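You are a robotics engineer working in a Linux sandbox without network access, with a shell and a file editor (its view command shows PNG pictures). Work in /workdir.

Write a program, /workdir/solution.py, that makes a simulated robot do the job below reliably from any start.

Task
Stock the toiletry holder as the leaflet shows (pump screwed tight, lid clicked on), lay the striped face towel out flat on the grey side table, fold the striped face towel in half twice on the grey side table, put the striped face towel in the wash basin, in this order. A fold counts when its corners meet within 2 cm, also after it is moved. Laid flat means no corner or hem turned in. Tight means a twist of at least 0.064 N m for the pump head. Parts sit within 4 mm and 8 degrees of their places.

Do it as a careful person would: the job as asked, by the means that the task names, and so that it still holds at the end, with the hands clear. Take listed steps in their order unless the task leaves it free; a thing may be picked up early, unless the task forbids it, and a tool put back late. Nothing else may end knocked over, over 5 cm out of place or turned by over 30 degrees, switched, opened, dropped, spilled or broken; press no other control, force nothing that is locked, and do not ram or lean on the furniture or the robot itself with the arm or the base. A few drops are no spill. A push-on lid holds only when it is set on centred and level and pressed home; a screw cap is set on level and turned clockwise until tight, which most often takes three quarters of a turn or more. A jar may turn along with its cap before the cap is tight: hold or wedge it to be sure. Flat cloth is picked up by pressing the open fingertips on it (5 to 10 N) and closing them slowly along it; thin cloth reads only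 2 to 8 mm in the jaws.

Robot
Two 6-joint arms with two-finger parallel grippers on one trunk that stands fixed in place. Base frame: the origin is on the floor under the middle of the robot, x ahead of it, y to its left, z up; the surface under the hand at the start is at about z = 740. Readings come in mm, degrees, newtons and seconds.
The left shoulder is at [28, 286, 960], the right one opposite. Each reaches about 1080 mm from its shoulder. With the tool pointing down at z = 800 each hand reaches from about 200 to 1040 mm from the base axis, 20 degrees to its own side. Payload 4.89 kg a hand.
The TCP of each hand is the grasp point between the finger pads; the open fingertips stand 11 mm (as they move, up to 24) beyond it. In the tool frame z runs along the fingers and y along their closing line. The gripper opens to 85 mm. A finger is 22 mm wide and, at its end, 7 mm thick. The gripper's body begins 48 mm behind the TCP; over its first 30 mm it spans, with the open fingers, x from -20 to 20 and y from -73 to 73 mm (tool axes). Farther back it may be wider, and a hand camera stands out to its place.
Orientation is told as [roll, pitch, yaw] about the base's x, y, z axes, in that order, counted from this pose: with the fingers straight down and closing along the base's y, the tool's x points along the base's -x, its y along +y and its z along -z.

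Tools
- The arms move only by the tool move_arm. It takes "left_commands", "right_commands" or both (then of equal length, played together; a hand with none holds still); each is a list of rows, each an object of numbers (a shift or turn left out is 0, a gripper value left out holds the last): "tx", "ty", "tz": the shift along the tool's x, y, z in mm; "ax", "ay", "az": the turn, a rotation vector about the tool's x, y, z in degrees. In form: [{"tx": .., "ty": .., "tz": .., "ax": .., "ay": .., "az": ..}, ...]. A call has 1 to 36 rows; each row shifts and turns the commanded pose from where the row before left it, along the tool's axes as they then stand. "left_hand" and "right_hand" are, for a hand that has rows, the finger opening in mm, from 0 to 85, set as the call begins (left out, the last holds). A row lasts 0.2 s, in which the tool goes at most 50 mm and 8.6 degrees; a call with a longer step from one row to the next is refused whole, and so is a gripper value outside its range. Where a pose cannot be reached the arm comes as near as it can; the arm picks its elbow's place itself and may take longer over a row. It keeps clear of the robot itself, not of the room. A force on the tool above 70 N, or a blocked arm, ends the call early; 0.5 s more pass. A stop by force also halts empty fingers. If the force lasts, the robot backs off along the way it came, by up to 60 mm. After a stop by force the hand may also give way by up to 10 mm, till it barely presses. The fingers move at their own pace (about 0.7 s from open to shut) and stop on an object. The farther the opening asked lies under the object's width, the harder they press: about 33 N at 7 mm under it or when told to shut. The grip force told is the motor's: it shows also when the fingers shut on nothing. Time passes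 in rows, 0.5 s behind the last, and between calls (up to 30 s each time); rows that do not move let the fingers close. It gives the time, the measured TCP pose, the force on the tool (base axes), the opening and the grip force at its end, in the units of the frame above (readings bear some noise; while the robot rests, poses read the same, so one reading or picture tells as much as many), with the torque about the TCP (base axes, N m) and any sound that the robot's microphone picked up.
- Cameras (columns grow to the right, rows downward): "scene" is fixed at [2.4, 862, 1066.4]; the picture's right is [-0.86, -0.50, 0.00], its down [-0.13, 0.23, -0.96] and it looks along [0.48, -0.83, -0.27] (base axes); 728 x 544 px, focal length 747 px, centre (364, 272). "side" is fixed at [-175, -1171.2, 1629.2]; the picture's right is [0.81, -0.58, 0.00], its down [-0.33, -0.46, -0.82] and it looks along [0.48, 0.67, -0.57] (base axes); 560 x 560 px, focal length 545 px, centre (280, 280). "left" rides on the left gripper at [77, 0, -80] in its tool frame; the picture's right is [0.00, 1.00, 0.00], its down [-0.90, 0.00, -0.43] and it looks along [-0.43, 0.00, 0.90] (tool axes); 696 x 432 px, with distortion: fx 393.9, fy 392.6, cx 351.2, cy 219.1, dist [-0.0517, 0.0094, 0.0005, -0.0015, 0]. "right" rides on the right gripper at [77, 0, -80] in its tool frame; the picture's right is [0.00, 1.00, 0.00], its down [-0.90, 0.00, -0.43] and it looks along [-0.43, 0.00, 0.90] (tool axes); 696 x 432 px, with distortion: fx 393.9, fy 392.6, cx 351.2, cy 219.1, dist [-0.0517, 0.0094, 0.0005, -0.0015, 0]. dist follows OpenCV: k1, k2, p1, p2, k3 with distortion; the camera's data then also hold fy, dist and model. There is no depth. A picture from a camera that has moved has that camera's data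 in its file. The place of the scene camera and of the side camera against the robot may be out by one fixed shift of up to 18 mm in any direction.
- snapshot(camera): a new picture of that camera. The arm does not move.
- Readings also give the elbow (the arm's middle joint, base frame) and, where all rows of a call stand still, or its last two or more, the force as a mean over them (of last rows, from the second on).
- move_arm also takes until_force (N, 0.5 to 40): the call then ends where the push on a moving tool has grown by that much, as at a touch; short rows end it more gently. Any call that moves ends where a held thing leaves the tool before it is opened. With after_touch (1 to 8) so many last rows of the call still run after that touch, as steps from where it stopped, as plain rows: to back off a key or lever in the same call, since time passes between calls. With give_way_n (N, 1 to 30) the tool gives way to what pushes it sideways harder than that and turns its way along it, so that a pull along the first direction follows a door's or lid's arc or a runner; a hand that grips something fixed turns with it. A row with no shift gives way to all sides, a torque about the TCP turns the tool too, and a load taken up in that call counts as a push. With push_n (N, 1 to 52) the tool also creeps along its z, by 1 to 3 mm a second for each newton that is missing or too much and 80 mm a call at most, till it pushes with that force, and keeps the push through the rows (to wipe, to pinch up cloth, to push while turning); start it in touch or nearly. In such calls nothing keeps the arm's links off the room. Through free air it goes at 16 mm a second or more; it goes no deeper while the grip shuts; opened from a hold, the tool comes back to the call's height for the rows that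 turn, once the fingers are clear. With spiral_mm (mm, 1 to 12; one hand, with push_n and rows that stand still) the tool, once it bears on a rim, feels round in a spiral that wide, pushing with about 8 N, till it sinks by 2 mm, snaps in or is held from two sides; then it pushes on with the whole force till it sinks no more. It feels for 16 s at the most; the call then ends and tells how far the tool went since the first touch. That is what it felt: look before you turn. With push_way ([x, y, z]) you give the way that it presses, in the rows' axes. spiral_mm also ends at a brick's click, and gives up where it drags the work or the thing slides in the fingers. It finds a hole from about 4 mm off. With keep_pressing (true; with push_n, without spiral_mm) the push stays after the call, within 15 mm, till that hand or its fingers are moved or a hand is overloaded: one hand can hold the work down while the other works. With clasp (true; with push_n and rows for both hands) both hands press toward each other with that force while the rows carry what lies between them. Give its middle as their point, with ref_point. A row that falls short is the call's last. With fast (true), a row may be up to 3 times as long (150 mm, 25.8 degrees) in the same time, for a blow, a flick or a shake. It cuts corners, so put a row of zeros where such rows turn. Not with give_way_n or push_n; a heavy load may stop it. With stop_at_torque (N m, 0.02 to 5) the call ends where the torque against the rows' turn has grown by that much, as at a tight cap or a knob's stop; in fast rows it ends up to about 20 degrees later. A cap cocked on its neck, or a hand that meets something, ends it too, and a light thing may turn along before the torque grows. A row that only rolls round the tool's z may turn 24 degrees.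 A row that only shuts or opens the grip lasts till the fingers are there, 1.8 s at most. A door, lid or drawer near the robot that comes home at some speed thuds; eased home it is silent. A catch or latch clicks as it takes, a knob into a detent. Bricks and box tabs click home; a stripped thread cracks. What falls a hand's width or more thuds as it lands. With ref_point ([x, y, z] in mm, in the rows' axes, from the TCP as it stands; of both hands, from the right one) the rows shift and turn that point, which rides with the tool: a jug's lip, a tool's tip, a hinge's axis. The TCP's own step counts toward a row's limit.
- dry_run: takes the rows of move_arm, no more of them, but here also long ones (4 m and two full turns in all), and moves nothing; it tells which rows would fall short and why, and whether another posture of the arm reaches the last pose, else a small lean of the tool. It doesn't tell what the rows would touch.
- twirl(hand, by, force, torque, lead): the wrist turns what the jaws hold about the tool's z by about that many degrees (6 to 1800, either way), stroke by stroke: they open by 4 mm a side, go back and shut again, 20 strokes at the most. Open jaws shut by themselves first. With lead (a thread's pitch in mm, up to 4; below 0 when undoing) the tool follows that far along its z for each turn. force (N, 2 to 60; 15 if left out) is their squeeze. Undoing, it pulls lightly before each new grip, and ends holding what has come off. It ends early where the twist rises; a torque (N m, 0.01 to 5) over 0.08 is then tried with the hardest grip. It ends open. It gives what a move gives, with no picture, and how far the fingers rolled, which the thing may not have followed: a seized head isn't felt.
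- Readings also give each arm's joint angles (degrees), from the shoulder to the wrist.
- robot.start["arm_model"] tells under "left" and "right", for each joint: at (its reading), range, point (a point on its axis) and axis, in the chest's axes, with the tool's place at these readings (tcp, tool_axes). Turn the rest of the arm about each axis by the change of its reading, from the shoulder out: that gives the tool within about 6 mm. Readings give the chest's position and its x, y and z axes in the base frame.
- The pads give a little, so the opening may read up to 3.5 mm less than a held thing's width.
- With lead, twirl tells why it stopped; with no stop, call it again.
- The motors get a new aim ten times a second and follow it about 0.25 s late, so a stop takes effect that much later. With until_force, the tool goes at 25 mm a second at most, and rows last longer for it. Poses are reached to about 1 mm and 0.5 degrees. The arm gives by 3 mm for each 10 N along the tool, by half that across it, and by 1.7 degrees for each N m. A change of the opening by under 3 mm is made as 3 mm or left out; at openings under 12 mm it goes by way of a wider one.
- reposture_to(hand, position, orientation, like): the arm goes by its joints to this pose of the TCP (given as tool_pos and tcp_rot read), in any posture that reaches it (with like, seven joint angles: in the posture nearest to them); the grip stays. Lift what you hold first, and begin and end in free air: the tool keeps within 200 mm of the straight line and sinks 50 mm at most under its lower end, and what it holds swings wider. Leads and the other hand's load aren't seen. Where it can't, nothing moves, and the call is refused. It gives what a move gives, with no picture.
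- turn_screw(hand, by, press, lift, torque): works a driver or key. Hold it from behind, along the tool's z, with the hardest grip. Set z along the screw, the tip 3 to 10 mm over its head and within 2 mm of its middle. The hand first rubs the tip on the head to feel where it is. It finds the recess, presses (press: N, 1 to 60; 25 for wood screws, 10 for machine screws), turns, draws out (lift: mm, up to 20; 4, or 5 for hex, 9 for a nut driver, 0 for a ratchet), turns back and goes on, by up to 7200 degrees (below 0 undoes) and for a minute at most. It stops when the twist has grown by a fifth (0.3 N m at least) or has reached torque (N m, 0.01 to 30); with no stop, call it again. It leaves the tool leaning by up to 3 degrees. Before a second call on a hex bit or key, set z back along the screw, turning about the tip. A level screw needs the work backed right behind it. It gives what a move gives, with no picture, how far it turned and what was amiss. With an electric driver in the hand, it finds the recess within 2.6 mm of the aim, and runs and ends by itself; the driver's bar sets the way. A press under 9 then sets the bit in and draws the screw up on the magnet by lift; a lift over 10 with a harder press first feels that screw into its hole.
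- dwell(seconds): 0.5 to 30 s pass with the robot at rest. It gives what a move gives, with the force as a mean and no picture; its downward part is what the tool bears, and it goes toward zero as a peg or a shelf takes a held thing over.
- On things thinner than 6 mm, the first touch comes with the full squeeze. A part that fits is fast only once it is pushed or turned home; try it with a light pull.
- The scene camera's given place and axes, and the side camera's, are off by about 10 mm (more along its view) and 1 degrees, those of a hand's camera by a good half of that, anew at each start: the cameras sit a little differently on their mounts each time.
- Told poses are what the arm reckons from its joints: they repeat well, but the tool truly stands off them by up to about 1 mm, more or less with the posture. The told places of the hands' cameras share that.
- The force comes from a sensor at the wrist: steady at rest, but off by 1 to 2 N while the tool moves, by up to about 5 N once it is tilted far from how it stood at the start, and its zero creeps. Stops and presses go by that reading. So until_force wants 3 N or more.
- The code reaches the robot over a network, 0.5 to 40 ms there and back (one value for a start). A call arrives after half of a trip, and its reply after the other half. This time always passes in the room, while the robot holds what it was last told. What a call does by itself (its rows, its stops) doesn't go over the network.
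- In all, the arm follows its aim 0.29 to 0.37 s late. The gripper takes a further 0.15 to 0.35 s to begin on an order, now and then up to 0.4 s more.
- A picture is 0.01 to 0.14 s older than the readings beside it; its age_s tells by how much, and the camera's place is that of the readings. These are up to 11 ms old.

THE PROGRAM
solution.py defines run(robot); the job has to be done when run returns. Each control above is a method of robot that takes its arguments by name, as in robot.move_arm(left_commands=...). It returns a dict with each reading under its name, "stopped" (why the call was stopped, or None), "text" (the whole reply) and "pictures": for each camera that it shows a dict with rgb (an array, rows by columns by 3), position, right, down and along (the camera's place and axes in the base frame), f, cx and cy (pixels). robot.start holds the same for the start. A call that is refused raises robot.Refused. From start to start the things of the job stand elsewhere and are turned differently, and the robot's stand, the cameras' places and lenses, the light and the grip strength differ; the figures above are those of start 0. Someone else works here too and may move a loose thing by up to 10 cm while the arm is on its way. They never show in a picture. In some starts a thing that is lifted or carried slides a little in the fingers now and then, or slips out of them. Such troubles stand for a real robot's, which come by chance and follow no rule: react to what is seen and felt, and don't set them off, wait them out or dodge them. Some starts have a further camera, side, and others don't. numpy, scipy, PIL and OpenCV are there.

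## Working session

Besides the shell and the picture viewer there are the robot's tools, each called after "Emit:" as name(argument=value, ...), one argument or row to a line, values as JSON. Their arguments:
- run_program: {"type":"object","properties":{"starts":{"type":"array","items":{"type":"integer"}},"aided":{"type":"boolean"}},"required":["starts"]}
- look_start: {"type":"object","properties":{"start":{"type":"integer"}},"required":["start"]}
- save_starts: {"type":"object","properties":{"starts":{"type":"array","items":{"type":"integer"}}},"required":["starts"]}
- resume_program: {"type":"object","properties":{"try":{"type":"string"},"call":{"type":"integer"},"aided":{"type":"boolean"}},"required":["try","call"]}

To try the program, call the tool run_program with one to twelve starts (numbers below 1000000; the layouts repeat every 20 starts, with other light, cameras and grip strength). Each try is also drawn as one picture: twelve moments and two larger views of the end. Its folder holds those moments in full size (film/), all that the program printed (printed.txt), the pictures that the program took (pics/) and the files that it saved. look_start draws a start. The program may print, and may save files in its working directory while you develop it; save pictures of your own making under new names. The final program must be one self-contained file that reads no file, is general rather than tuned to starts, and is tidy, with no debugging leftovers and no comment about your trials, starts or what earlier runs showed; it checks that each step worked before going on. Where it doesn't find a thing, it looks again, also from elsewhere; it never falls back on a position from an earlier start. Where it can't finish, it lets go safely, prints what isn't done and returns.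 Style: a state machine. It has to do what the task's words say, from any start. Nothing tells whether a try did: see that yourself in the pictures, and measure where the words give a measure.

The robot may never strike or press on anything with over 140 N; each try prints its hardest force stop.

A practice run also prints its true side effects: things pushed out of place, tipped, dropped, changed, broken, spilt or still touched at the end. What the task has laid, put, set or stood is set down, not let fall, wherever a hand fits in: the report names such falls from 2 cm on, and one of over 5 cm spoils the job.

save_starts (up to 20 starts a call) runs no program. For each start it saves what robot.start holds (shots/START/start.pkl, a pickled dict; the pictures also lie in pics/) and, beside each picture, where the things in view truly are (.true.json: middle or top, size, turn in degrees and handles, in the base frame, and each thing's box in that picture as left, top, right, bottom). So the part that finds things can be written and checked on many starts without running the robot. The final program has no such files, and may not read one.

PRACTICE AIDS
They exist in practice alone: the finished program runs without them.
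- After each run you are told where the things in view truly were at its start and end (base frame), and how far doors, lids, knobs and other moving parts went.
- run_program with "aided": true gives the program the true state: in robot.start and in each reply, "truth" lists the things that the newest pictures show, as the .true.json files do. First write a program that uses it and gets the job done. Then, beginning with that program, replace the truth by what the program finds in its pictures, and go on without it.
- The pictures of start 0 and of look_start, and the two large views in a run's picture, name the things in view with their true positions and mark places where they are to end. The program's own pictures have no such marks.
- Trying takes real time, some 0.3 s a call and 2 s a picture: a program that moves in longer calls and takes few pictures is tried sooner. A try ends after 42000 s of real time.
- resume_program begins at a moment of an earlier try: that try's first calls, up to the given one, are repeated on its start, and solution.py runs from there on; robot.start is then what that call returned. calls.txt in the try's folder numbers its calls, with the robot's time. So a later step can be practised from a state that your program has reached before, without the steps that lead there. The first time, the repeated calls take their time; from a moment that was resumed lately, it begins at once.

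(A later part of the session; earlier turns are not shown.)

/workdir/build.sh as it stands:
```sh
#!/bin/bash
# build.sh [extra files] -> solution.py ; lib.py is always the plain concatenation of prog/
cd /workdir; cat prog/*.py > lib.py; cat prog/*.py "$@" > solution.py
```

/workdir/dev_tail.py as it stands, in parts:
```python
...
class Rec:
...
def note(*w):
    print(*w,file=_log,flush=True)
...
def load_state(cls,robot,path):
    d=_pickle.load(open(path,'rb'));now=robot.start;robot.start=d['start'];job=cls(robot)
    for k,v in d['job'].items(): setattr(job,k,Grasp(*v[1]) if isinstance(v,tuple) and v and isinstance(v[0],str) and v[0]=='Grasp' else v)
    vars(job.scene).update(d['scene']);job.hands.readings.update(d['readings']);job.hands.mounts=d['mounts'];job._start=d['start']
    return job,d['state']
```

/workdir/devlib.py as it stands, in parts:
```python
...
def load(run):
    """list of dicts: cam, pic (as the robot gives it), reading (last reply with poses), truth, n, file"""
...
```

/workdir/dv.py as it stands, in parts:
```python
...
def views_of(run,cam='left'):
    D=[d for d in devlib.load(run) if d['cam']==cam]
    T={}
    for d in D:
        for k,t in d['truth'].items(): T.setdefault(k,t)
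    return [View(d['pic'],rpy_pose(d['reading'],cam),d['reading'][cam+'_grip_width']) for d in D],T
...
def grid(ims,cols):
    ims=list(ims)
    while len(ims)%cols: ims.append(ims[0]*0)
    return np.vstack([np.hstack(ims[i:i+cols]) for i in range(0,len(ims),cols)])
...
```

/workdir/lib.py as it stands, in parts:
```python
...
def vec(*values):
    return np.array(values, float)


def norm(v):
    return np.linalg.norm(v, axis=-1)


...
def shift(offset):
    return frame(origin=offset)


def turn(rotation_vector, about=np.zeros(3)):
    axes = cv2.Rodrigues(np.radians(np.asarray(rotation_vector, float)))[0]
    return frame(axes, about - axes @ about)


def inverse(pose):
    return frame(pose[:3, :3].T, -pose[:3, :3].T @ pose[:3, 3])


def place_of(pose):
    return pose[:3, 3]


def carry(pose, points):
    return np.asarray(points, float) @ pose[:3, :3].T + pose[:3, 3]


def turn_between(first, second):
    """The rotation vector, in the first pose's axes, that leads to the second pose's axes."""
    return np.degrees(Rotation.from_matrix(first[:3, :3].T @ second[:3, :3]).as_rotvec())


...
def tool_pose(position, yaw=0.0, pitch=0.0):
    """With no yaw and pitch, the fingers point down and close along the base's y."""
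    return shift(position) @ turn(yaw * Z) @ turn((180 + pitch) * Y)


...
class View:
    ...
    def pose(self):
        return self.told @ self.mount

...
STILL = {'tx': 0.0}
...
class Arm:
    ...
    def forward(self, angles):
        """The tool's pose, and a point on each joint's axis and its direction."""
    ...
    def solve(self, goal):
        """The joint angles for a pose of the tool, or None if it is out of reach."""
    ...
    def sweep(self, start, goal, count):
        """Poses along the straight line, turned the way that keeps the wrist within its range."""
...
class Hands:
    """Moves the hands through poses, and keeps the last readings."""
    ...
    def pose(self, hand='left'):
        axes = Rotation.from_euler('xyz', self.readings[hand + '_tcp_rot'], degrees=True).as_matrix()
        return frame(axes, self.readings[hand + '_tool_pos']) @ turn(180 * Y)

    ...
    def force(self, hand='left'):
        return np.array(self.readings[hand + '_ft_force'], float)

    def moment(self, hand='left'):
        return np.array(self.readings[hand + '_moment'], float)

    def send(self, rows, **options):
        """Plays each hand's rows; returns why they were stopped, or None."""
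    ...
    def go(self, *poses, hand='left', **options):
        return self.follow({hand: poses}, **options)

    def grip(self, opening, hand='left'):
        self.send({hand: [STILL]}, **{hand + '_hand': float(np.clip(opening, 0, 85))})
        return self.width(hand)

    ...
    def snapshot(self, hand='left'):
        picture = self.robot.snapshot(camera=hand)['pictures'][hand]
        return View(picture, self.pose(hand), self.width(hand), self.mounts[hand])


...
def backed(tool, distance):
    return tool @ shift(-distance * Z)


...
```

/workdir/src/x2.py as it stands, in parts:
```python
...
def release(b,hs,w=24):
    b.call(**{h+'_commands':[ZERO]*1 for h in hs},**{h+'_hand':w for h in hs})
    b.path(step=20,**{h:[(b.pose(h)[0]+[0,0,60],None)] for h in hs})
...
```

```bash
cd /workdir; cat runs/010_start10/notes.txt | cut -c1-300
```

```text
   T {'name': 'pump head', 'centre': [617.0, 453.0, 835.0], 'yaw': -90.0, 'tilt': 12, 'foot_top_z': [797.0, 873.0]}
regrip 28.8 [ 0.1 -0.7 -0.6] [0.09 0.02 0.  ] [622.7 454.  861.5]
0 None [622.9 453.4 858.1] [0.0, 0.3, -19.9] [0.3 0.7 0.9] [-0.03 -0.1   0.01] 
1 None [623.3 453.2 857.8] [-0.1, 0.1, -39.8] [ 0.5 -1.   3.8] [0.04 0.13 0.02] 
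2 None [623.2 453.4 857.7] [-0.2, 0.0, -60.1] [-0.7 -1.4  3.6] [0.12 0.01 0.01] 
3 None [623.3 453.2 857.5] [-0.3, 0.2, -80.0] [-0.6 -0.9  3.2] [0.08 0.05 0.01] 
4 None [623.2 453.  857.1] [-0.4, 0.1, -99.9] [-0.7 -1.2  4.5] [0.09 0.11 0.01] 
5 None [622.7 453.2 857. ] [-0.3, 0.0, -119.8] [-2.5 -0.9  4.1] [ 0.12 -0.1   0.02] 
6 None [622.4 453.3 856.8] [-0.2, 0.1, -140.1] [-1.2 -0.8  3.7] [ 0.1  -0.01  0.01] 
7 None [622.2 453.6 856.6] [-0.1, 0.0, -158.2] [-1.8  0.1  4.4] [ 0.21 -0.02  0.02] 
   T {'name': 'toiletry holder', 'centre': [621.0, 374.0, 763.0], 'yaw': -91.0, 'tilt': 0, 'foot_top_z': [746.0, 781.0]}
   T {'name': 'body wash bottle', 'centre': [624.0, 454.0, 797.0], 'yaw': -91.0, 'tilt': 1, 'foot_top_z': [755.0, 838.0]}
   T {'name': 'pump head', 'centre': [628.0, 455.0, 831.0], 'yaw': 101.0, 'tilt': 1, 'foot_top_z': [796.0, 866.0]}
regrip 28.4 [-0.8  0.5 -1.4] [-0.07 -0.08  0.  ] [622.6 453.  859.7]
0 None [622.6 453.5 859.5] [-0.2, 0.1, 0.5] [-2.2  0.   5.9] [0.05 0.01 0.01] 
1 None [622.8 454.  859.2] [-0.2, 0.0, -19.6] [-1.2  1.   6. ] [-0.04  0.09  0.01] 
2 None [622.8 453.9 859.1] [0.0, 0.1, -39.5] [0.3 0.4 3.6] [ 0.13 -0.07  0.01] 
3 None [623.1 454.4 858.9] [-0.1, -0.1, -59.5] [0.2 1.6 4.5] [0.15 0.03 0.01] 
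4 None [623.6 454.  858.5] [-0.1, 0.2, -79.3] [0.1 2.6 5.4] [0.09 0.   0.01] 
5 None [623.6 453.9 858.4] [0.1, 0.2, -99.4] [1.4 3.  2.9] [ 0.15 -0.08  0.02] 
6 None [624.1 454.1 858.1] [-0.1, -0.1, -119.3] [1.2 2.  5.1] [-0.09 -0.15  0.01] 
7 None [623.7 453.9 858. ] [0.0, -0.1, -139.5] [0.9 0.7 2.8] [ 0.11 -0.14  0.  ] 
8 None [623.8 453.5 858. ] [-0.2, 0.1, -158.2] [1.  2.4 5. ] [ 0.13 -0.08  0.  ] 
   T {'name': 'toiletry holder', 'centre': [621.0, 374.0, 763.0], 'yaw': -91.0, 'tilt': 0, 'foot_top_z': [746.0, 781.0]}
   T {'name': 'body wash bottle', 'centre': [622.0, 453.0, 797.0], 'yaw': -91.0, 'tilt': 0, 'foot_top_z': [755.0, 838.0]}
   T {'name': 'pump head', 'centre': [618.0, 452.0, 829.0], 'yaw': -77.0, 'tilt': 0, 'foot_top_z': [795.0, 864.0]}
regrip 28.4 [-0.7  0.1 -1.1] [-0.03 -0.1   0.  ] [622.7 453.3 857.8]
0 None [623.  453.3 857.7] [-0.3, 0.3, 11.4] [-2.5 -0.1  5.7] [-0.04 -0.11  0.01] 
1 None [623.  453.3 857.6] [-0.3, 0.3, 1.6] [-2.1 -0.5  6.3] [ 0.01 -0.05  0.01] 
2 None [623.1 453.3 857.5] [-0.3, 0.3, -8.8] [-1.1  0.   3.6] [-0.02 -0.02  0.  ] 
3 None [623.2 453.3 857.4] [-0.3, 0.3, -18.8] [-1.8 -0.6  6.1] [ 0.04 -0.03  0.  ] 
4 None [623.2 453.4 857.4] [-0.4, 0.0, -28.6] [-1.6 -0.9  3.3] [ 0.09 -0.07  0.01] 
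5 None [623.2 453.3 857.3] [-0.3, 0.0, -38.6] [-2.  -1.1  5.7] [ 0.09 -0.03  0.01] 
6 None [623.  453.2 857.1] [-0.2, 0.0, -48.6] [-0.1  0.5  4. ] [ 0.08 -0.11  0.02] 
7 None [623.1 453.2 857. ] [-0.3, 0.0, -58.4] [0.4 0.3 3.1] [ 0.09 -0.09  0.01] 
8 None [623.  453.4 856.9] [-0.3, -0.3, -68.5] [0.1 0.6 6. ] [0.11 0.05 0.02] 
9 None [623.2 453.4 856.8] [-0.3, -0.3, -78.7] [-1.9 -0.6  6.2] [ 0.06 -0.02  0.01] 
10 None [623.2 453.3 856.8] [-0.3, -0.3, -88.4] [-1.  -0.7  3.7] [0.07 0.   0.01] 
11 None [623.2 453.3 856.7] [-0.3, -0.2, -98.7] [-1.8 -0.4  6.1] [ 0.02 -0.03  0.02] 
12 None [623.2 453.3 856.6] [-0.3, -0.3, -108.8] [-0.9 -0.7  3.7] [0.07 0.01 0.02] 
13 None [623.  453.5 856.6] [-0.2, -0.3, -118.6] [-1.6 -0.6  5.7] [ 0.03 -0.02  0.01] 
14 None [623.1 453.7 856.6] [-0.2, -0.4, -128.8] [ 0.2 -0.4  3.4] [ 0.15 -0.05  0.01] 
15 None [622.9 453.8 856.5] [0.0, -0.4, -138.7] [-1.2 -0.1  4. ] [0.2  0.07 0.01] 
16 None [623.  453.7 856.4] [0.0, -0.4, -148.7] [-0.4 -0.3  3.6] [ 0.19 -0.14  0.  ] 
17 None [623.1 453.2 856.3] [-0.3, -0.3, -158.2] [-0.1  2.1  3.4] [ 0.22 -0.11  0.  ] 
   T {'name': 'toiletry holder', 'centre': [621.0, 374.0, 763.0], 'yaw': -91.0, 'tilt': 0, 'foot_top_z': [746.0, 781.0]}
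   T {'name': 'body wash bottle', 'centre': [623.0, 453.0, 796.0], 'yaw': -92.0, 'tilt': 0, 'foot_top_z': [755.0, 838.0]}
   T {'name': 'pump head', 'centre': [627.0, 454.0, 828.0], 'yaw': 103.0, 'tilt': 0, 'foot_top_z': [793.0, 862.0]}
regrip 28.4 [-0.8 -0.2 -0.6] [ 0.02 -0.08 -0.01] [623.  453.3 856.4]
0 None [623.2 453.3 856.3] [-0.3, -0.3, -158.2] [-1.7 -0.9  8.3] [ 0.05  0.05 -0.02] 
1 None [623.3 453.3 856.3] [-0.3, -0.3, -158.2] [-1.9 -0.7  8.4] [ 0.02  0.   -0.01] 
2 None [623.4 453.3 856.3] [-0.3, -0.3, -158.2] [-1.8 -0.8  8.3] [ 0.06  0.   -0.01] 
3 None [623.4 453.3 856.3] [-0.3, -0.3, -158.2] [-1.4 -0.7  8.4] [ 0.04  0.03 -0.02] 
4 None [623.4 453.3 856.3] [-0.3, -0.2, -158.2] [-1.5 -0.7  8.1] [ 0.03 -0.01 -0.01] 
5 None [623.5 453.3 856.3] [-0.3, -0.2, -158.2] [-1.3 -0.5  8.1] [ 0.01 -0.02 -0.01] 
6 None [623.5 453.3 856.3] [-0.3, -0.2, -158.2] [-0.9 -0.8  8.1] [ 0.06  0.04 -0.02] 
7 None [623.5 453.4 856.3] [-0.3, -0.2, -158.2] [-1.2 -0.7  7.9] [ 0.05 -0.03 -0.01] 
8 None [623.8 453.2 856.3] [-0.3, -0.2, -158.2] [-0.9 -0.7  8.2] [ 0.05  0.02 -0.02] 
9 None [623.8 453.2 856.3] [-0.3, -0.2, -158.2] [-0.8 -0.5  7.9] [ 0.02  0.02 -0.01] 
10 None [623.7 453.1 856.3] [-0.3, -0.1, -158.2] [-0.3  0.4  8.1] [ 0.04 -0.02  0.  ] 
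11 None [623.7 453.  856.3] [-0.3, -0.1, -158.2] [-0.6  0.   7.9] [ 0.1  -0.09 -0.01] 
12 None [623.7 453.  856.3] [-0.3, -0.1, -158.2] [0.  0.  7.8] [ 0.08  0.02 -0.01] 
13 None [623.7 453.  856.3] [-0.3, -0.1, -158.2] [-0.7 -0.1  7.8] [ 0.08 -0.07 -0.01] 
14 None [623.7 453.  856.3] [-0.3, -0.1, -158.2] [-0.4 -0.2  8.1] [ 0.09 -0.05 -0.02] 
15 None [623.7 453.  856.3] [-0.3, -0.1, -158.2] [-0.3  0.   7.8] [ 0.05 -0.03  0.  ] 
16 None [623.7 453.  856.3] [-0.3, -0.1, -158.2] [-0.1 -0.3  8. ] [ 0.09 -0.01  0.  ] 
17 None [623.7 453.  856.3] [-0.3, -0.1, -158.2] [-0.3 -0.4  8.1] [ 0.11 -0.04 -0.01] 
   T {'name': 'toiletry holder', 'centre': [622.0, 374.0, 763.0], 'yaw': -91.0, 'tilt': 0, 'foot_top_z': [746.0, 781.0]}
   T {'name': 'body wash bottle', 'centre': [624.0, 453.0, 796.0], 'yaw': -92.0, 'tilt': 0, 'foot_top_z': [755.0, 838.0]}
   T {'name': 'pump head', 'centre': [627.0, 454.0, 828.0], 'yaw': 103.0, 'tilt': 0, 'foot_top_z': [793.0, 862.0]}
regrip 28.4 [-0.4 -0.6 -0.9] [ 0.09 -0.04 -0.01] [623.8 453.  856.4]
time: 164.4
left_tool_pos: [623.8, 453.0, 856.4]
left_tcp_rot: [-0.3, -0.2, -158.2]
left_ft_force: [-0.4, -0.6, -0.9]
left_mean force: [-0.5, -0.61, -0.87]
left_moment: [0.09, -0.04, -0.01]
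left_grip_width: 28.4
left_grip_force: 42.8
left_joint angles: [-17.0, 21.3, 0.0, 109.7, 130.8, 90.2, -175.2]
left_elbow: [210.0, 457.9, 1356.2]
right_tool_pos: [419.4, -520.0, 1100.0]
right_tcp_rot: [0.0, 0.0, 0.0]
right_ft_force: [0.3, 0.0, 0.0]
right_mean force: [0.46, 0.03, 0.07]
right_moment: [0.0, 0.05, -0.02]
right_grip_width: 85.3
right_grip_force: 0.0
right_joint angles: [-36.6, -19.7, 0.0, 112.4, 92.6, 90.0, -36.6]
right_elbow: [-51.2, -329.0, 1360.0]
left joints allow a turn about the tool's z of: [0.0, -350.0]
chest position: [0.1, -0.0, 959.9]
chest axes: [[1.0, 0.0, 0.0], [0.0, 1.0, 0.0], [0.0, 0.0, 1.0]]
   T {'name': 'toiletry holder', 'centre': [622.0, 374.0, 763.0], 'yaw': -91.0, 'tilt': 0, 'foot_top_z': [746.0, 781.0]}
   T {'name': 'body wash bottle', 'centre': [624.0, 453.0, 796.0], 'yaw': -92.0, 'tilt': 0, 'foot_top_z': [755.0, 838.0]}
   T {'name': 'pump head', 'centre': [627.0, 454.0, 828.0], 'yaw': 103.0, 'tilt': 0, 'foot_top_z': [793.0, 862.0]}
```

```bash
cd /workdir; tail -3 runs/010_start10/calls.txt; cat > x1.py <<'EOF'
def tr(r,*names):
    for t in r.get('truth',[]):
        if t['name'] in names: note('   T',{k:v for k,v in t.items() if k not in ('box','size','top','handles')})
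def run(robot):
    robot=Rec(robot);job,_=load_state(Stocking,robot,'/workdir/runs/008_start10/state_041_let_go.pkl')
    H,S=job.hands,job.scene
    H.readings.update(robot.dwell(seconds=0.5));tr(robot.snapshot(camera='left'),'pump head')
    def tool(yaw):return tool_pose((623.3,453.3,856), yaw)
    H.go(*[shift(60*Z)@tool(y) for y in (-100,-40,20)]);H.go(tool(20),step=10,rest=1);note(H.grip(21))
    for j in range(2):
        H.send({'left':[STILL]*2},push_n=4)
        for k in range(17):
            s=H.send({'left':[{'az':10.0}]},push_n=4)
            note(k,s,place_of(H.pose()),H.readings['left_tcp_rot'],H.force(),H.moment(),H.readings.get('sound',''))
            if s or abs(H.moment()[2])>0.25:break
        tr(robot.snapshot(camera='left'),'pump head','body wash bottle','toiletry holder')
        if s or abs(H.moment()[2])>0.25:break
        H.grip(52);H.go(*[tool(y) for y in (-100,-40,30)],rest=1);note(H.grip(21))
    note(H.readings['text'])
    H.grip(52);H.go(backed(H.pose(),60),rest=2);tr(robot.snapshot(camera='left'),'pump head','body wash bottle','toiletry holder')
EOF
./build.sh dev_tail.py x1.py
```

```text
127 165.9 s move_arm
128 167.4 s move_arm
129 167.5 s snapshot
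```

Emit:
resume_program(
  try="010_start10",
  call=129,
  aided=true,
)

```text
start 10: the program ran to its end; ended at 215 s after 37 calls; force stops 0; side effects: none; picture: runs/011_start10/film.png
truly, at the start (base frame, mm): toiletry holder middle [621.0, 374.0, 763.0], turned -91.0 degrees; body wash bottle middle [503.0, 456.0, 787.0], turned -91.0 degrees; soap dish middle [500.0, 296.0, 755.0], turned -91.0 degrees; guest soap middle [379.0, 482.0, 757.0], turned -31.0 degrees; sipping beaker middle [398.0, 293.0, 781.0], turned -91.0 degrees; pump head middle [496.0, 382.0, 785.0], turned -91.0 degrees; spout lid middle [401.0, 377.0, 761.0], turned -91.0 degrees; striped face towel middle [572.0, 49.0, 765.0], its own corners [[649.0, 150.0, 743.0], [577.0, 1.0, 742.0], [601.0, -61.0, 743.0], [505.0, 197.0, 746.0]], 28% lying open; grey side table top [660.0, 30.0, 740.0], turned -90.0 degrees; basin top [553.0, -306.0, 744.0], turned -95.0 degrees; pump stand middle [501.0, 382.0, 771.0], turned -91.0 degrees; toiletry board middle [521.0, 376.0, 743.0], turned -91.0 degrees; green school t-shirt middle [828.0, 394.0, 772.0], its own corners (two of the hem, then the upper outer ends) [[749.0, 390.0, 741.0], [821.0, 398.0, 741.0], [877.0, 296.0, 741.0], [773.0, 471.0, 741.0]], the middle of its top edge [912.0, 371.0, 745.0], 20% lying open; bed bath leaflet middle [855.0, 39.0, 873.0], turned -96.0 degrees; wash basin middle [553.0, -306.0, 765.0], turned -95.0 degrees; spiral notebook middle [845.0, 700.0, 783.0], turned -180.0 degrees
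truly, at the end (base frame, mm): toiletry holder middle [622.0, 374.0, 763.0], turned -91.0 degrees; body wash bottle middle [624.0, 454.0, 796.0], turned -94.0 degrees; soap dish middle [500.0, 296.0, 755.0], turned -91.0 degrees; guest soap middle [379.0, 482.0, 757.0], turned -31.0 degrees; sipping beaker middle [398.0, 294.0, 781.0], turned -91.0 degrees; pump head middle [620.0, 455.0, 826.0], turned -113.0 degrees; spout lid middle [402.0, 377.0, 761.0], turned -91.0 degrees; striped face towel middle [572.0, 49.0, 765.0], its own corners [[649.0, 150.0, 743.0], [577.0, 1.0, 742.0], [601.0, -61.0, 743.0], [505.0, 197.0, 746.0]], 28% lying open; grey side table top [660.0, 30.0, 740.0], turned -90.0 degrees; basin top [553.0, -306.0, 744.0], turned -95.0 degrees; pump stand middle [502.0, 382.0, 771.0], turned -91.0 degrees; toiletry board middle [522.0, 376.0, 743.0], turned -91.0 degrees; green school t-shirt middle [828.0, 394.0, 772.0], its own corners (two of the hem, then the upper outer ends) [[749.0, 390.0, 741.0], [821.0, 398.0, 741.0], [877.0, 296.0, 741.0], [773.0, 471.0, 741.0]], the middle of its top edge [912.0, 371.0, 745.0], 20% lying open; spiral notebook middle [845.0, 700.0, 783.0], turned -180.0 degrees; oil pastel box middle [588.0, 410.0, 539.0], turned 2.0 degrees; supplies mat middle [582.0, 280.0, 527.0], turned 0.0 degrees
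```

```bash
cd /workdir; cat runs/011_start10/notes.txt | cut -c1-300 | grep -v '^right_'
```

```text
   T {'name': 'pump head', 'centre': [627.0, 454.0, 828.0], 'yaw': 103.0, 'tilt': 0, 'foot_top_z': [793.0, 862.0]}
28.8
0 None [623.5 453.6 855.6] [0.1, 0.0, 10.0] [-1.5 -1.5  3.8] [ 0.21 -0.03  0.02] 
1 None [623.6 453.5 855.5] [0.2, -0.1, 0.0] [-1.1 -1.1  3.5] [ 0.08 -0.02  0.02] 
2 None [623.6 453.5 855.4] [0.3, -0.1, -9.9] [-1.  -1.3  4.2] [ 0.13 -0.01  0.02] 
3 None [623.9 453.6 855.3] [0.2, 0.1, -20.1] [-1.6 -0.8  4.1] [ 0.08 -0.12  0.01] 
4 None [623.9 453.7 855.2] [0.3, 0.0, -29.9] [-1.9 -1.5  3.7] [ 0.15 -0.12  0.01] 
5 None [623.8 453.8 855.5] [0.3, 0.0, -40.1] [-0.7  0.7  2.9] [ 0.01 -0.21  0.02] 
6 None [623.6 453.7 855.4] [0.4, -0.1, -50.0] [-0.6  0.1  3.3] [ 0.1  -0.22  0.01] 
7 None [623.7 453.7 855.4] [0.4, -0.1, -60.0] [ 0.2 -0.1  3.1] [ 0.15 -0.11  0.  ] 
8 None [623.7 453.7 855.3] [0.4, -0.1, -69.8] [0.  0.6 2.6] [ 0.06 -0.12  0.03] 
9 None [623.7 453.7 855.2] [0.4, -0.1, -80.0] [-0.7 -0.2  5.6] [ 0.15 -0.11  0.02] 
10 None [623.7 453.7 855.1] [0.4, -0.1, -89.9] [ 0.2 -0.1  3.1] [ 0.17 -0.11  0.02] 
11 None [623.9 453.7 855. ] [0.3, 0.0, -100.3] [-1.2 -1.   3.3] [-0.11 -0.16 -0.03] 
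12 None [624.  453.9 854.5] [0.3, 0.0, -110.0] [-1.7 -0.8  3.4] [ 0.07 -0.09  0.01] 
13 None [624.1 454.  854.4] [0.3, 0.0, -120.0] [-2.6  0.3  5.4] [-0.07 -0.11  0.01] 
14 None [623.9 453.7 854.4] [0.4, 0.1, -129.8] [-0.4  0.7  3. ] [ 0.   -0.18  0.02] 
15 None [624.  454.  854.3] [0.4, 0.1, -140.0] [-0.3 -2.2  5.5] [ 0.01 -0.02  0.01] 
16 None [624.  454.  854.2] [0.4, 0.1, -150.0] [-0.6 -1.7  3.7] [-0.01 -0.1   0.  ] 
   T {'name': 'toiletry holder', 'centre': [622.0, 374.0, 763.0], 'yaw': -91.0, 'tilt': 0, 'foot_top_z': [746.0, 781.0]}
   T {'name': 'body wash bottle', 'centre': [624.0, 453.0, 796.0], 'yaw': -93.0, 'tilt': 0, 'foot_top_z': [755.0, 838.0]}
   T {'name': 'pump head', 'centre': [620.0, 452.0, 827.0], 'yaw': -67.0, 'tilt': 0, 'foot_top_z': [792.0, 861.0]}
28.8
0 None [623.5 453.5 854.2] [0.4, 0.1, 20.2] [-2.  -1.7  6.1] [ 0.17 -0.03  0.01] 
1 None [623.2 453.4 854.1] [0.5, 0.0, 10.4] [-0.6 -0.5  3.1] [ 0.13 -0.11  0.03] 
2 None [623.2 453.7 854. ] [0.4, 0.1, 0.2] [-0.3  0.5  3.1] [ 0.05 -0.16  0.04] 
3 None [623.1 453.8 854. ] [0.4, 0.1, -9.6] [-0.1  0.   3.1] [ 0.12 -0.16  0.1 ] 
4 None [622.8 453.9 853.7] [0.4, 0.1, -19.0] [-0.4  0.3  4.9] [ 0.08 -0.13  0.47] 
   T {'name': 'toiletry holder', 'centre': [622.0, 374.0, 763.0], 'yaw': -91.0, 'tilt': 0, 'foot_top_z': [746.0, 781.0]}
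   T {'name': 'body wash bottle', 'centre': [624.0, 454.0, 796.0], 'yaw': -94.0, 'tilt': 0, 'foot_top_z': [755.0, 838.0]}
   T {'name': 'pump head', 'centre': [620.0, 455.0, 826.0], 'yaw': -113.0, 'tilt': 0, 'foot_top_z': [792.0, 861.0]}
time: 211.3
left_tool_pos: [622.8, 453.9, 853.7]
left_tcp_rot: [0.4, 0.1, -19.0]
left_ft_force: [-0.4, 0.3, 4.9]
left_moment: [0.08, -0.13, 0.47]
left_grip_width: 28.8
left_grip_force: 44.1
left_joint angles: [-17.0, 21.3, 0.0, 110.3, 131.8, 90.4, -36.0]
left_elbow: [210.0, 458.9, 1356.0]
left joints allow a turn about the tool's z of: [130.0, -210.0]
chest position: [-0.0, -0.0, 959.9]
chest axes: [[1.0, 0.0, 0.0001], [0.0, 1.0, 0.0001], [-0.0001, -0.0001, 1.0]]
   T {'name': 'toiletry holder', 'centre': [622.0, 374.0, 763.0], 'yaw': -91.0, 'tilt': 0, 'foot_top_z': [746.0, 781.0]}
   T {'name': 'body wash bottle', 'centre': [624.0, 454.0, 796.0], 'yaw': -94.0, 'tilt': 0, 'foot_top_z': [755.0, 838.0]}
   T {'name': 'pump head', 'centre': [620.0, 455.0, 826.0], 'yaw': -113.0, 'tilt': 0, 'foot_top_z': [792.0, 861.0]}
```

```bash
cd /workdir
cat > x1.py <<'EOF'
def run(robot):
    H=Hands(robot);arm=H.arms['left'];R=np.random.default_rng(0);out=[];t=_time.time()
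    while len(out)<500:
        a=R.uniform(0,360);l=R.uniform(0,65)
        p=shift((R.uniform(230,560),R.uniform(50,560),R.uniform(765,1000)))@turn(l*vec(math.cos(math.radians(a)),math.sin(math.radians(a)),0))@tool_pose((0,0,0),R.uniform(-180,180))
        q=arm.solve(p)
        if q is None or not 10<q[4]<170 or q[2]<125:continue
        now=H.pose();rows=[]
        for g in arm.sweep(now,p,3):
            rows.append(dict(zip(('tx','ty','tz','ax','ay','az'),map(float,(*carry(inverse(now),place_of(g)),*turn_between(now,g))))));now=g
        r=robot.dry_run(left_commands=rows);out.append((p,q,r['text']))
        if len(out)<4: note(r)
    _pickle.dump(out,open('dry.pkl','wb'));note(_time.time()-t)
EOF
./build.sh dev_tail.py x1.py
```

```text
(no output)
```

Emit:
run_program(
  starts=[0],
)

```text
start 0: the program ran to its end; ended at 12 s after 500 calls; force stops 0; side effects: none; picture: runs/012_start0/film.png
truly, at the start (base frame, mm): toiletry holder middle [591.0, 197.0, 763.0], turned 98.0 degrees; body wash bottle middle [424.0, 360.0, 786.0], turned 135.0 degrees; soap dish middle [434.0, 147.0, 755.0], turned -93.0 degrees; guest soap middle [347.0, 311.0, 757.0], turned -93.0 degrees; sipping beaker middle [315.0, 124.0, 781.0], turned 3.0 degrees; pump head middle [396.0, 232.0, 764.0], turned 104.0 degrees; spout lid middle [338.0, 231.0, 761.0], turned -93.0 degrees; striped face towel middle [502.0, -110.0, 763.0], its own corners [[585.0, -27.0, 743.0], [505.0, -152.0, 742.0], [535.0, -220.0, 743.0], [437.0, 30.0, 746.0]], 28% lying open; grey side table top [610.0, -120.0, 740.0], turned -90.0 degrees; basin top [445.0, -445.0, 744.0], turned -93.0 degrees; bed bath leaflet middle [828.0, -127.0, 873.0], turned -94.0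 degrees; pump stand middle [438.0, 232.0, 771.0], turned -93.0 degrees; toiletry board middle [458.0, 225.0, 743.0], turned -93.0 degrees; wash basin middle [445.0, -445.0, 765.0], turned -93.0 degrees; green school t-shirt middle [778.0, 244.0, 772.0], its own corners (two of the hem, then the upper outer ends) [[699.0, 240.0, 741.0], [771.0, 248.0, 741.0], [827.0, 146.0, 741.0], [723.0, 321.0, 741.0]], the middle of its top edge [862.0, 221.0, 745.0], 20% lying open
truly, at the end (base frame, mm): toiletry holder middle [591.0, 197.0, 763.0], turned 98.0 degrees; body wash bottle middle [424.0, 360.0, 786.0], turned 135.0 degrees; soap dish middle [434.0, 147.0, 755.0], turned -93.0 degrees; guest soap middle [347.0, 311.0, 757.0], turned -93.0 degrees; sipping beaker middle [315.0, 124.0, 781.0], turned 3.0 degrees; pump head middle [396.0, 232.0, 764.0], turned 104.0 degrees; spout lid middle [338.0, 231.0, 761.0], turned -93.0 degrees; striped face towel middle [502.0, -110.0, 763.0], its own corners [[585.0, -27.0, 743.0], [505.0, -152.0, 742.0], [535.0, -220.0, 743.0], [437.0, 30.0, 746.0]], 28% lying open; grey side table top [610.0, -120.0, 740.0], turned -90.0 degrees; basin top [445.0, -445.0, 744.0], turned -93.0 degrees; bed bath leaflet middle [828.0, -127.0, 873.0], turned -94.0 degrees; pump stand middle [438.0, 232.0, 771.0], turned -93.0 degrees; toiletry board middle [458.0, 225.0, 743.0], turned -93.0 degrees; wash basin middle [445.0, -445.0, 765.0], turned -93.0 degrees; green school t-shirt middle [778.0, 244.0, 772.0], its own corners (two of the hem, then the upper outer ends) [[699.0, 240.0, 741.0], [771.0, 248.0, 741.0], [827.0, 146.0, 741.0], [723.0, 321.0, 741.0]], the middle of its top edge [862.0, 221.0, 745.0], 20% lying open
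```

```bash
cd /workdir; cat runs/012_start0/notes.txt | cut -c1-700; python -c "
import pickle,re,collections
D=pickle.load(open('runs/012_start0/dry.pkl','rb'))
c=collections.Counter(re.sub(r'-?[\d.]+','#',t)[:260] for _,_,t in D)
for k,v in c.most_common(12):print(v,repr(k))"
```

```text
{'stopped': None, 'text': 'every row is in reach', 'every row is in reach': '', 'pictures': {}}
{'stopped': None, 'text': 'every row is in reach', 'every row is in reach': '', 'pictures': {}}
{'stopped': None, 'text': 'every row is in reach', 'every row is in reach': '', 'pictures': {}}
128.1643579006195
452 'every row is in reach'
47 "left hand would fall short: row # (row #: the arm would meet the robot's body; short by # mm and # degrees; no clear posture reaches the last pose from here; it does with the tool turned by [#, #, #] degrees about the base axes)"
1 "left hand would fall short: row # (row #: the arm would meet the robot's body; short by # mm and # degrees; no clear posture reaches the last pose from here)"
```

```bash
cd /workdir; export OMP_NUM_THREADS=1 OPENBLAS_NUM_THREADS=1; cat > t_dry.py <<'EOF'
from dv import *
import pickle,re
D=pickle.load(open('runs/012_start0/dry.pkl','rb'))
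class R: start=pickle.load(open('shots/0/start.pkl','rb'))
arm=Hands(R).arms['left']
def seg(p,a,b):
    t=np.clip((p-a)@(b-a)/((b-a)@(b-a)),0,1);return norm(p-a-t*(b-a))
rows=[]
for p,q,t in D:
    _,P,A=arm.forward(q);bad='short' in t
    w=carry(p,(0,0,-242));cam=carry(p,(85,0,-90))
    sh=vec(60,420,960)
    rows.append((bad,q[2],q[3],q[4],norm(P[4][:2]-sh[:2]),norm(w[:2]-sh[:2]),seg(P[4],P[1],P[2]),norm(P[4][:2]),norm(w[:2]),norm(cam[:2]),P[4][2],*place_of(p),float(re.findall(r'short by ([\d.]+)',t)[0]) if bad else 0))
rows=np.array(rows);np.set_printoptions(precision=0,linewidth=200)
print('bad q2 q3 q4 r_w1 r_w d_upper r0_w1 r0_w r0cam z x y z short')
b=rows[rows[:,0]>0];print(b[np.argsort(b[:,1])]);g=rows[rows[:,0]==0];print(g[np.argsort(-g[:,1])][:25])
EOF
python t_dry.py
```

```text
bad q2 q3 q4 r_w1 r_w d_upper r0_w1 r0_w r0cam z x y z short
[[   1.  132.  153.  150.  356.  450.  294.  204.  252.  419. 1008.  407.  155.  888.   20.]
 [   1.  132.   58.   81.  253.  304.  293.  653.  710.  655. 1213.  240.  476.  991.    8.]
 [   1.  133.  153.  142.  355.  448.  291.   77.   76.  169.  945.  244.   61.  782.   25.]
 [   1.  141.   81.   81.  213.  282.  247.  538.  620.  583. 1177.  267.  407.  922.   19.]
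 [   1.  142.   90.   81.  147.  208.  244.  418.  515.  542. 1222.  294.  414.  983.    7.]
 [   1.  142.   70.   74.  229.  281.  243.  537.  597.  457. 1153.  245.  322.  930.    4.]
 [   1.  145.  143.  152.  274.  364.  229.  150.   77.  179. 1035.  247.  148.  907.   32.]
 [   1.  150.   94.   82.  141.  197.  198.  421.  520.  453. 1170.  278.  427.  928.   15.]
 [   1.  150.   93.   90.  139.  192.  197.  379.  472.  400. 1171.  250.  398.  928.   15.]
 [   1.  150.   95.   73.  134.  163.  196.  298.  352.  287. 1172.  237.  246.  967.    4.]
 [   1.  152.   58.   79.  171.  207.  187.  578.  623.  461. 1132.  246.  413.  924.   72.]
 [   1.  152.  100.   59.  136.  181.  186.  454.  551.  614. 1160.  349.  503.  970.   30.]
 [   1.  152.  119.  101.  139.  185.  184.  384.  471.  595. 1155.  284.  497.  975.   16.]
 [   1.  154.  183.  116.  230.  315.  174.  203.  174.  264.  979.  243.  146.  786.    6.]
 [   1.  155.   99.   52.  203.  260.  169.  599.  666.  540. 1060.  347.  486.  854.   16.]
 [   1.  155.   70.   58.  161.  206.  165.  484.  551.  423. 1114.  289.  292.  902.   33.]
 [   1.  157.  255.  123.  189.  251.  154.  381.  440.  499.  862.  394.  480.  766.   36.]
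 [   1.  158.  105.   74.  138.  190.  145.  390.  486.  561. 1112.  299.  369.  882.   10.]
 [   1.  159.   65.   52.  136.  153.  143.  457.  540.  524. 1113.  340.  462.  900.   50.]
 [   1.  159.   69.   80.  137.  174.  140.  518.  586.  608. 1109.  233.  450.  855.   89.]
 [   1.  159.  109.   91.  139.  192.  139.  399.  495.  586. 1105.  255.  435.  867.   11.]
 [   1.  159.  251.   44.  193.  247.  139.  380.  432.  392.  904.  435.  170.  861.    3.]
 [   1.  160.  228.   68.  195.  263.  134.  396.  462.  541.  927.  449.  282.  791.    3.]
 [   1.  160.  153.   89.  186.  264.  133.  402.  485.  523. 1025.  304.  358.  776.    8.]
 [   1.  160.  202.   36.  193.  274.  133.  486.  582.  496.  924.  468.  345.  792.   15.]
 [   1.  161.  177.  125.  174.  239.  130.  250.  203.  336. 1045.  259.  196.  926.   10.]
 [   1.  161.  140.  114.  168.  243.  128.  328.  388.  358. 1054.  256.  383.  829.   15.]
 [   1.  161.  167.   75.  181.  258.  126.  391.  470.  469. 1022.  362.  304.  806.    9.]
 [   1.  161.  165.   85.  183.  261.  126.  298.  338.  337. 1017.  259.  210.  786.   12.]
 [   1.  161.  146.   85.  176.  252.  125.  523.  623.  528. 1033.  279.  528.  783.   42.]
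 [   1.  161.  200.  115.  190.  263.  125.  235.  192.  267.  978.  237.  164.  814.   25.]
 [   1.  162.  148.   88.  159.  227.  123.  365.  441.  402. 1063.  328.  354.  849.   16.]
 [   1.  162.  133.   90.  158.  227.  123.  506.  605.  661. 1065.  241.  555.  823.   48.]
 [   1.  162.  139.   85.  168.  241.  123.  350.  419.  460. 1047.  257.  290.  797.   20.]
 [   1.  162.  218.   76.  188.  254.  122.  436.  512.  593.  959.  452.  411.  813.   31.]
 [   1.  162.  148.   89.  171.  245.  120.  429.  521.  567. 1036.  302.  415.  791.   25.]
 [   1.  162.  171.   92.  178.  254.  119.  292.  327.  418. 1014.  271.  228.  791.   17.]
 [   1.  163.  124.   86.  150.  214.  118.  434.  532.  469. 1069.  272.  434.  822.   31.]
 [   1.  163.  149.  103.  162.  233.  118.  380.  462.  528. 1049.  292.  421.  825.   26.]
 [   1.  163.  243.   63.  179.  239.  116.  303.  335.  412.  916.  328.  111.  802.   44.]
 [   1.  163.  151.   45.  171.  246.  116.  429.  521.  424. 1028.  392.  276.  851.   17.]
 [   1.  163.  180.  124.  178.  254.  115.  247.  210.  358. 1003.  246.  235.  830.   25.]
 [   1.  163.  180.   85.  179.  254.  115.  500.  598.  670.  999.  336.  549.  782.   49.]
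 [   1.  163.  130.   63.  158.  227.  114.  535.  629.  547. 1051.  310.  555.  821.   61.]
 [   1.  163.   76.   69.  141.  145.  113.  371.  470.  526. 1075.  288.  394.  850.   67.]
 [   1.  163.  154.  130.  144.  192.  112.  354.  423.  517. 1070.  268.  529.  963.   33.]
 [   1.  164.  137.   39.  146.  206.  112.  350.  426.  329. 1067.  339.  175.  935.   17.]
 [   1.  164.   69.   80.  147.  174.  109.  568.  598.  602. 1063.  252.  476.  855.  109.]]
[[   0.  160.  238.   79.  196.  242.  133.  350.  387.  396.  958.  454.  238.  900.    0.]
 [   0.  160.  178.   65.  191.  268.  135.  365.  433.  369. 1013.  376.  215.  831.    0.]
 [   0.  160.  118.   48.  196.  247.  137.  567.  631.  548.  997.  363.  400.  805.    0.]
 [   0.  159.  261.   58.  194.  237.  140.  485.  537.  571.  904.  509.  467.  876.    0.]
 [   0.  159.  195.   85.  192.  255.  140.  281.  301.  358. 1023.  341.  142.  895.    0.]
 [   0.  159.  116.   54.  201.  246.  141.  497.  553.  480.  990.  280.  250.  795.    0.]
 [   0.  159.  215.  115.  198.  248.  143.  379.  424.  522. 1008.  441.  439.  951.    0.]
 [   0.  159.  158.   37.  192.  272.  144.  344.  407.  391. 1033.  302.   88.  894.    0.]
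 [   0.  158.  155.   77.  180.  256.  146.  496.  592.  597. 1061.  378.  521.  856.    0.]
 [   0.  158.  199.   88.  191.  241.  147.  457.  517.  685. 1041.  458.  516.  958.    0.]
 [   0.  158.  124.   72.  190.  262.  147.  534.  624.  630. 1044.  303.  436.  793.    0.]
 [   0.  158.   97.   38.  142.  197.  147.  324.  388.  376. 1112.  237.  123.  948.    0.]
 [   0.  158.  114.   84.  162.  232.  148.  400.  487.  371. 1091.  260.  346.  835.    0.]
 [   0.  158.  186.   82.  199.  271.  149.  428.  505.  494. 1023.  446.  395.  859.    0.]
 [   0.  158.  155.   89.  199.  280.  150.  533.  633.  714. 1028.  309.  547.  784.    0.]
 [   0.  158.  121.   87.  155.  222.  150.  382.  466.  520. 1103.  289.  369.  864.    0.]
 [   0.  157.  229.  135.  210.  272.  152.  334.  378.  494.  936.  411.  410.  871.    0.]
 [   0.  157.  223.  138.  211.  277.  152.  384.  444.  613.  942.  392.  501.  870.    0.]
 [   0.  157.  209.  138.  212.  287.  152.  381.  447.  613.  947.  378.  491.  841.    0.]
 [   0.  157.  124.   78.  184.  260.  153.  557.  652.  559. 1066.  275.  531.  811.    0.]
 [   0.  157.  193.   68.  207.  277.  154.  423.  494.  582. 1012.  472.  315.  874.    0.]
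 [   0.  157.  137.   80.  203.  281.  155.  501.  593.  616. 1026.  303.  407.  768.    0.]
 [   0.  157.  146.   81.  202.  284.  155.  324.  378.  425. 1031.  245.  218.  780.    0.]
 [   0.  157.  139.   62.  208.  285.  155.  461.  546.  455. 1011.  327.  283.  776.    0.]
 [   0.  156.  156.   90.  206.  289.  157.  491.  587.  601. 1026.  343.  476.  784.    0.]]
```

```bash
cd /workdir; export OMP_NUM_THREADS=1 OPENBLAS_NUM_THREADS=1; python - <<'EOF'
from dv import *
import pickle
ims=[]
for s in (0,13,19,18):
    V,T=views_of(f'007_start{s}');m,P=pickle.load(open(f'v/f{s}.pkl','rb'))
    for v in V:v.mount=m
    ims.append(V[7].rgb[:,:,::-1]);p=P['pump']
    print(s,place_of(p),'axis',p[:3,2],'nozzle',-p[:3,1],T['pump stand']['centre'])
cv2.imwrite('v/a.png',grid(ims,2))
EOF
```

```text
0 [399.83 229.23 764.43] axis [ 0.37  0.88 -0.3 ] nozzle [-0.92  0.32 -0.21] [438.0, 232.0, 771.0]
13 [410.5  300.74 759.85] axis [-0.97  0.23  0.01] nozzle [-0.2  -0.84 -0.51] [440.0, 331.0, 771.0]
19 [518.76 429.36 760.03] axis [-0.9  -0.43 -0.01] nozzle [ 0.42 -0.88 -0.23] [490.0, 381.0, 771.0]
18 [435.37 279.07 760.6 ] axis [-0.57 -0.82  0.01] nozzle [ 0.69 -0.49 -0.53] [390.0, 281.0, 771.0]
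```

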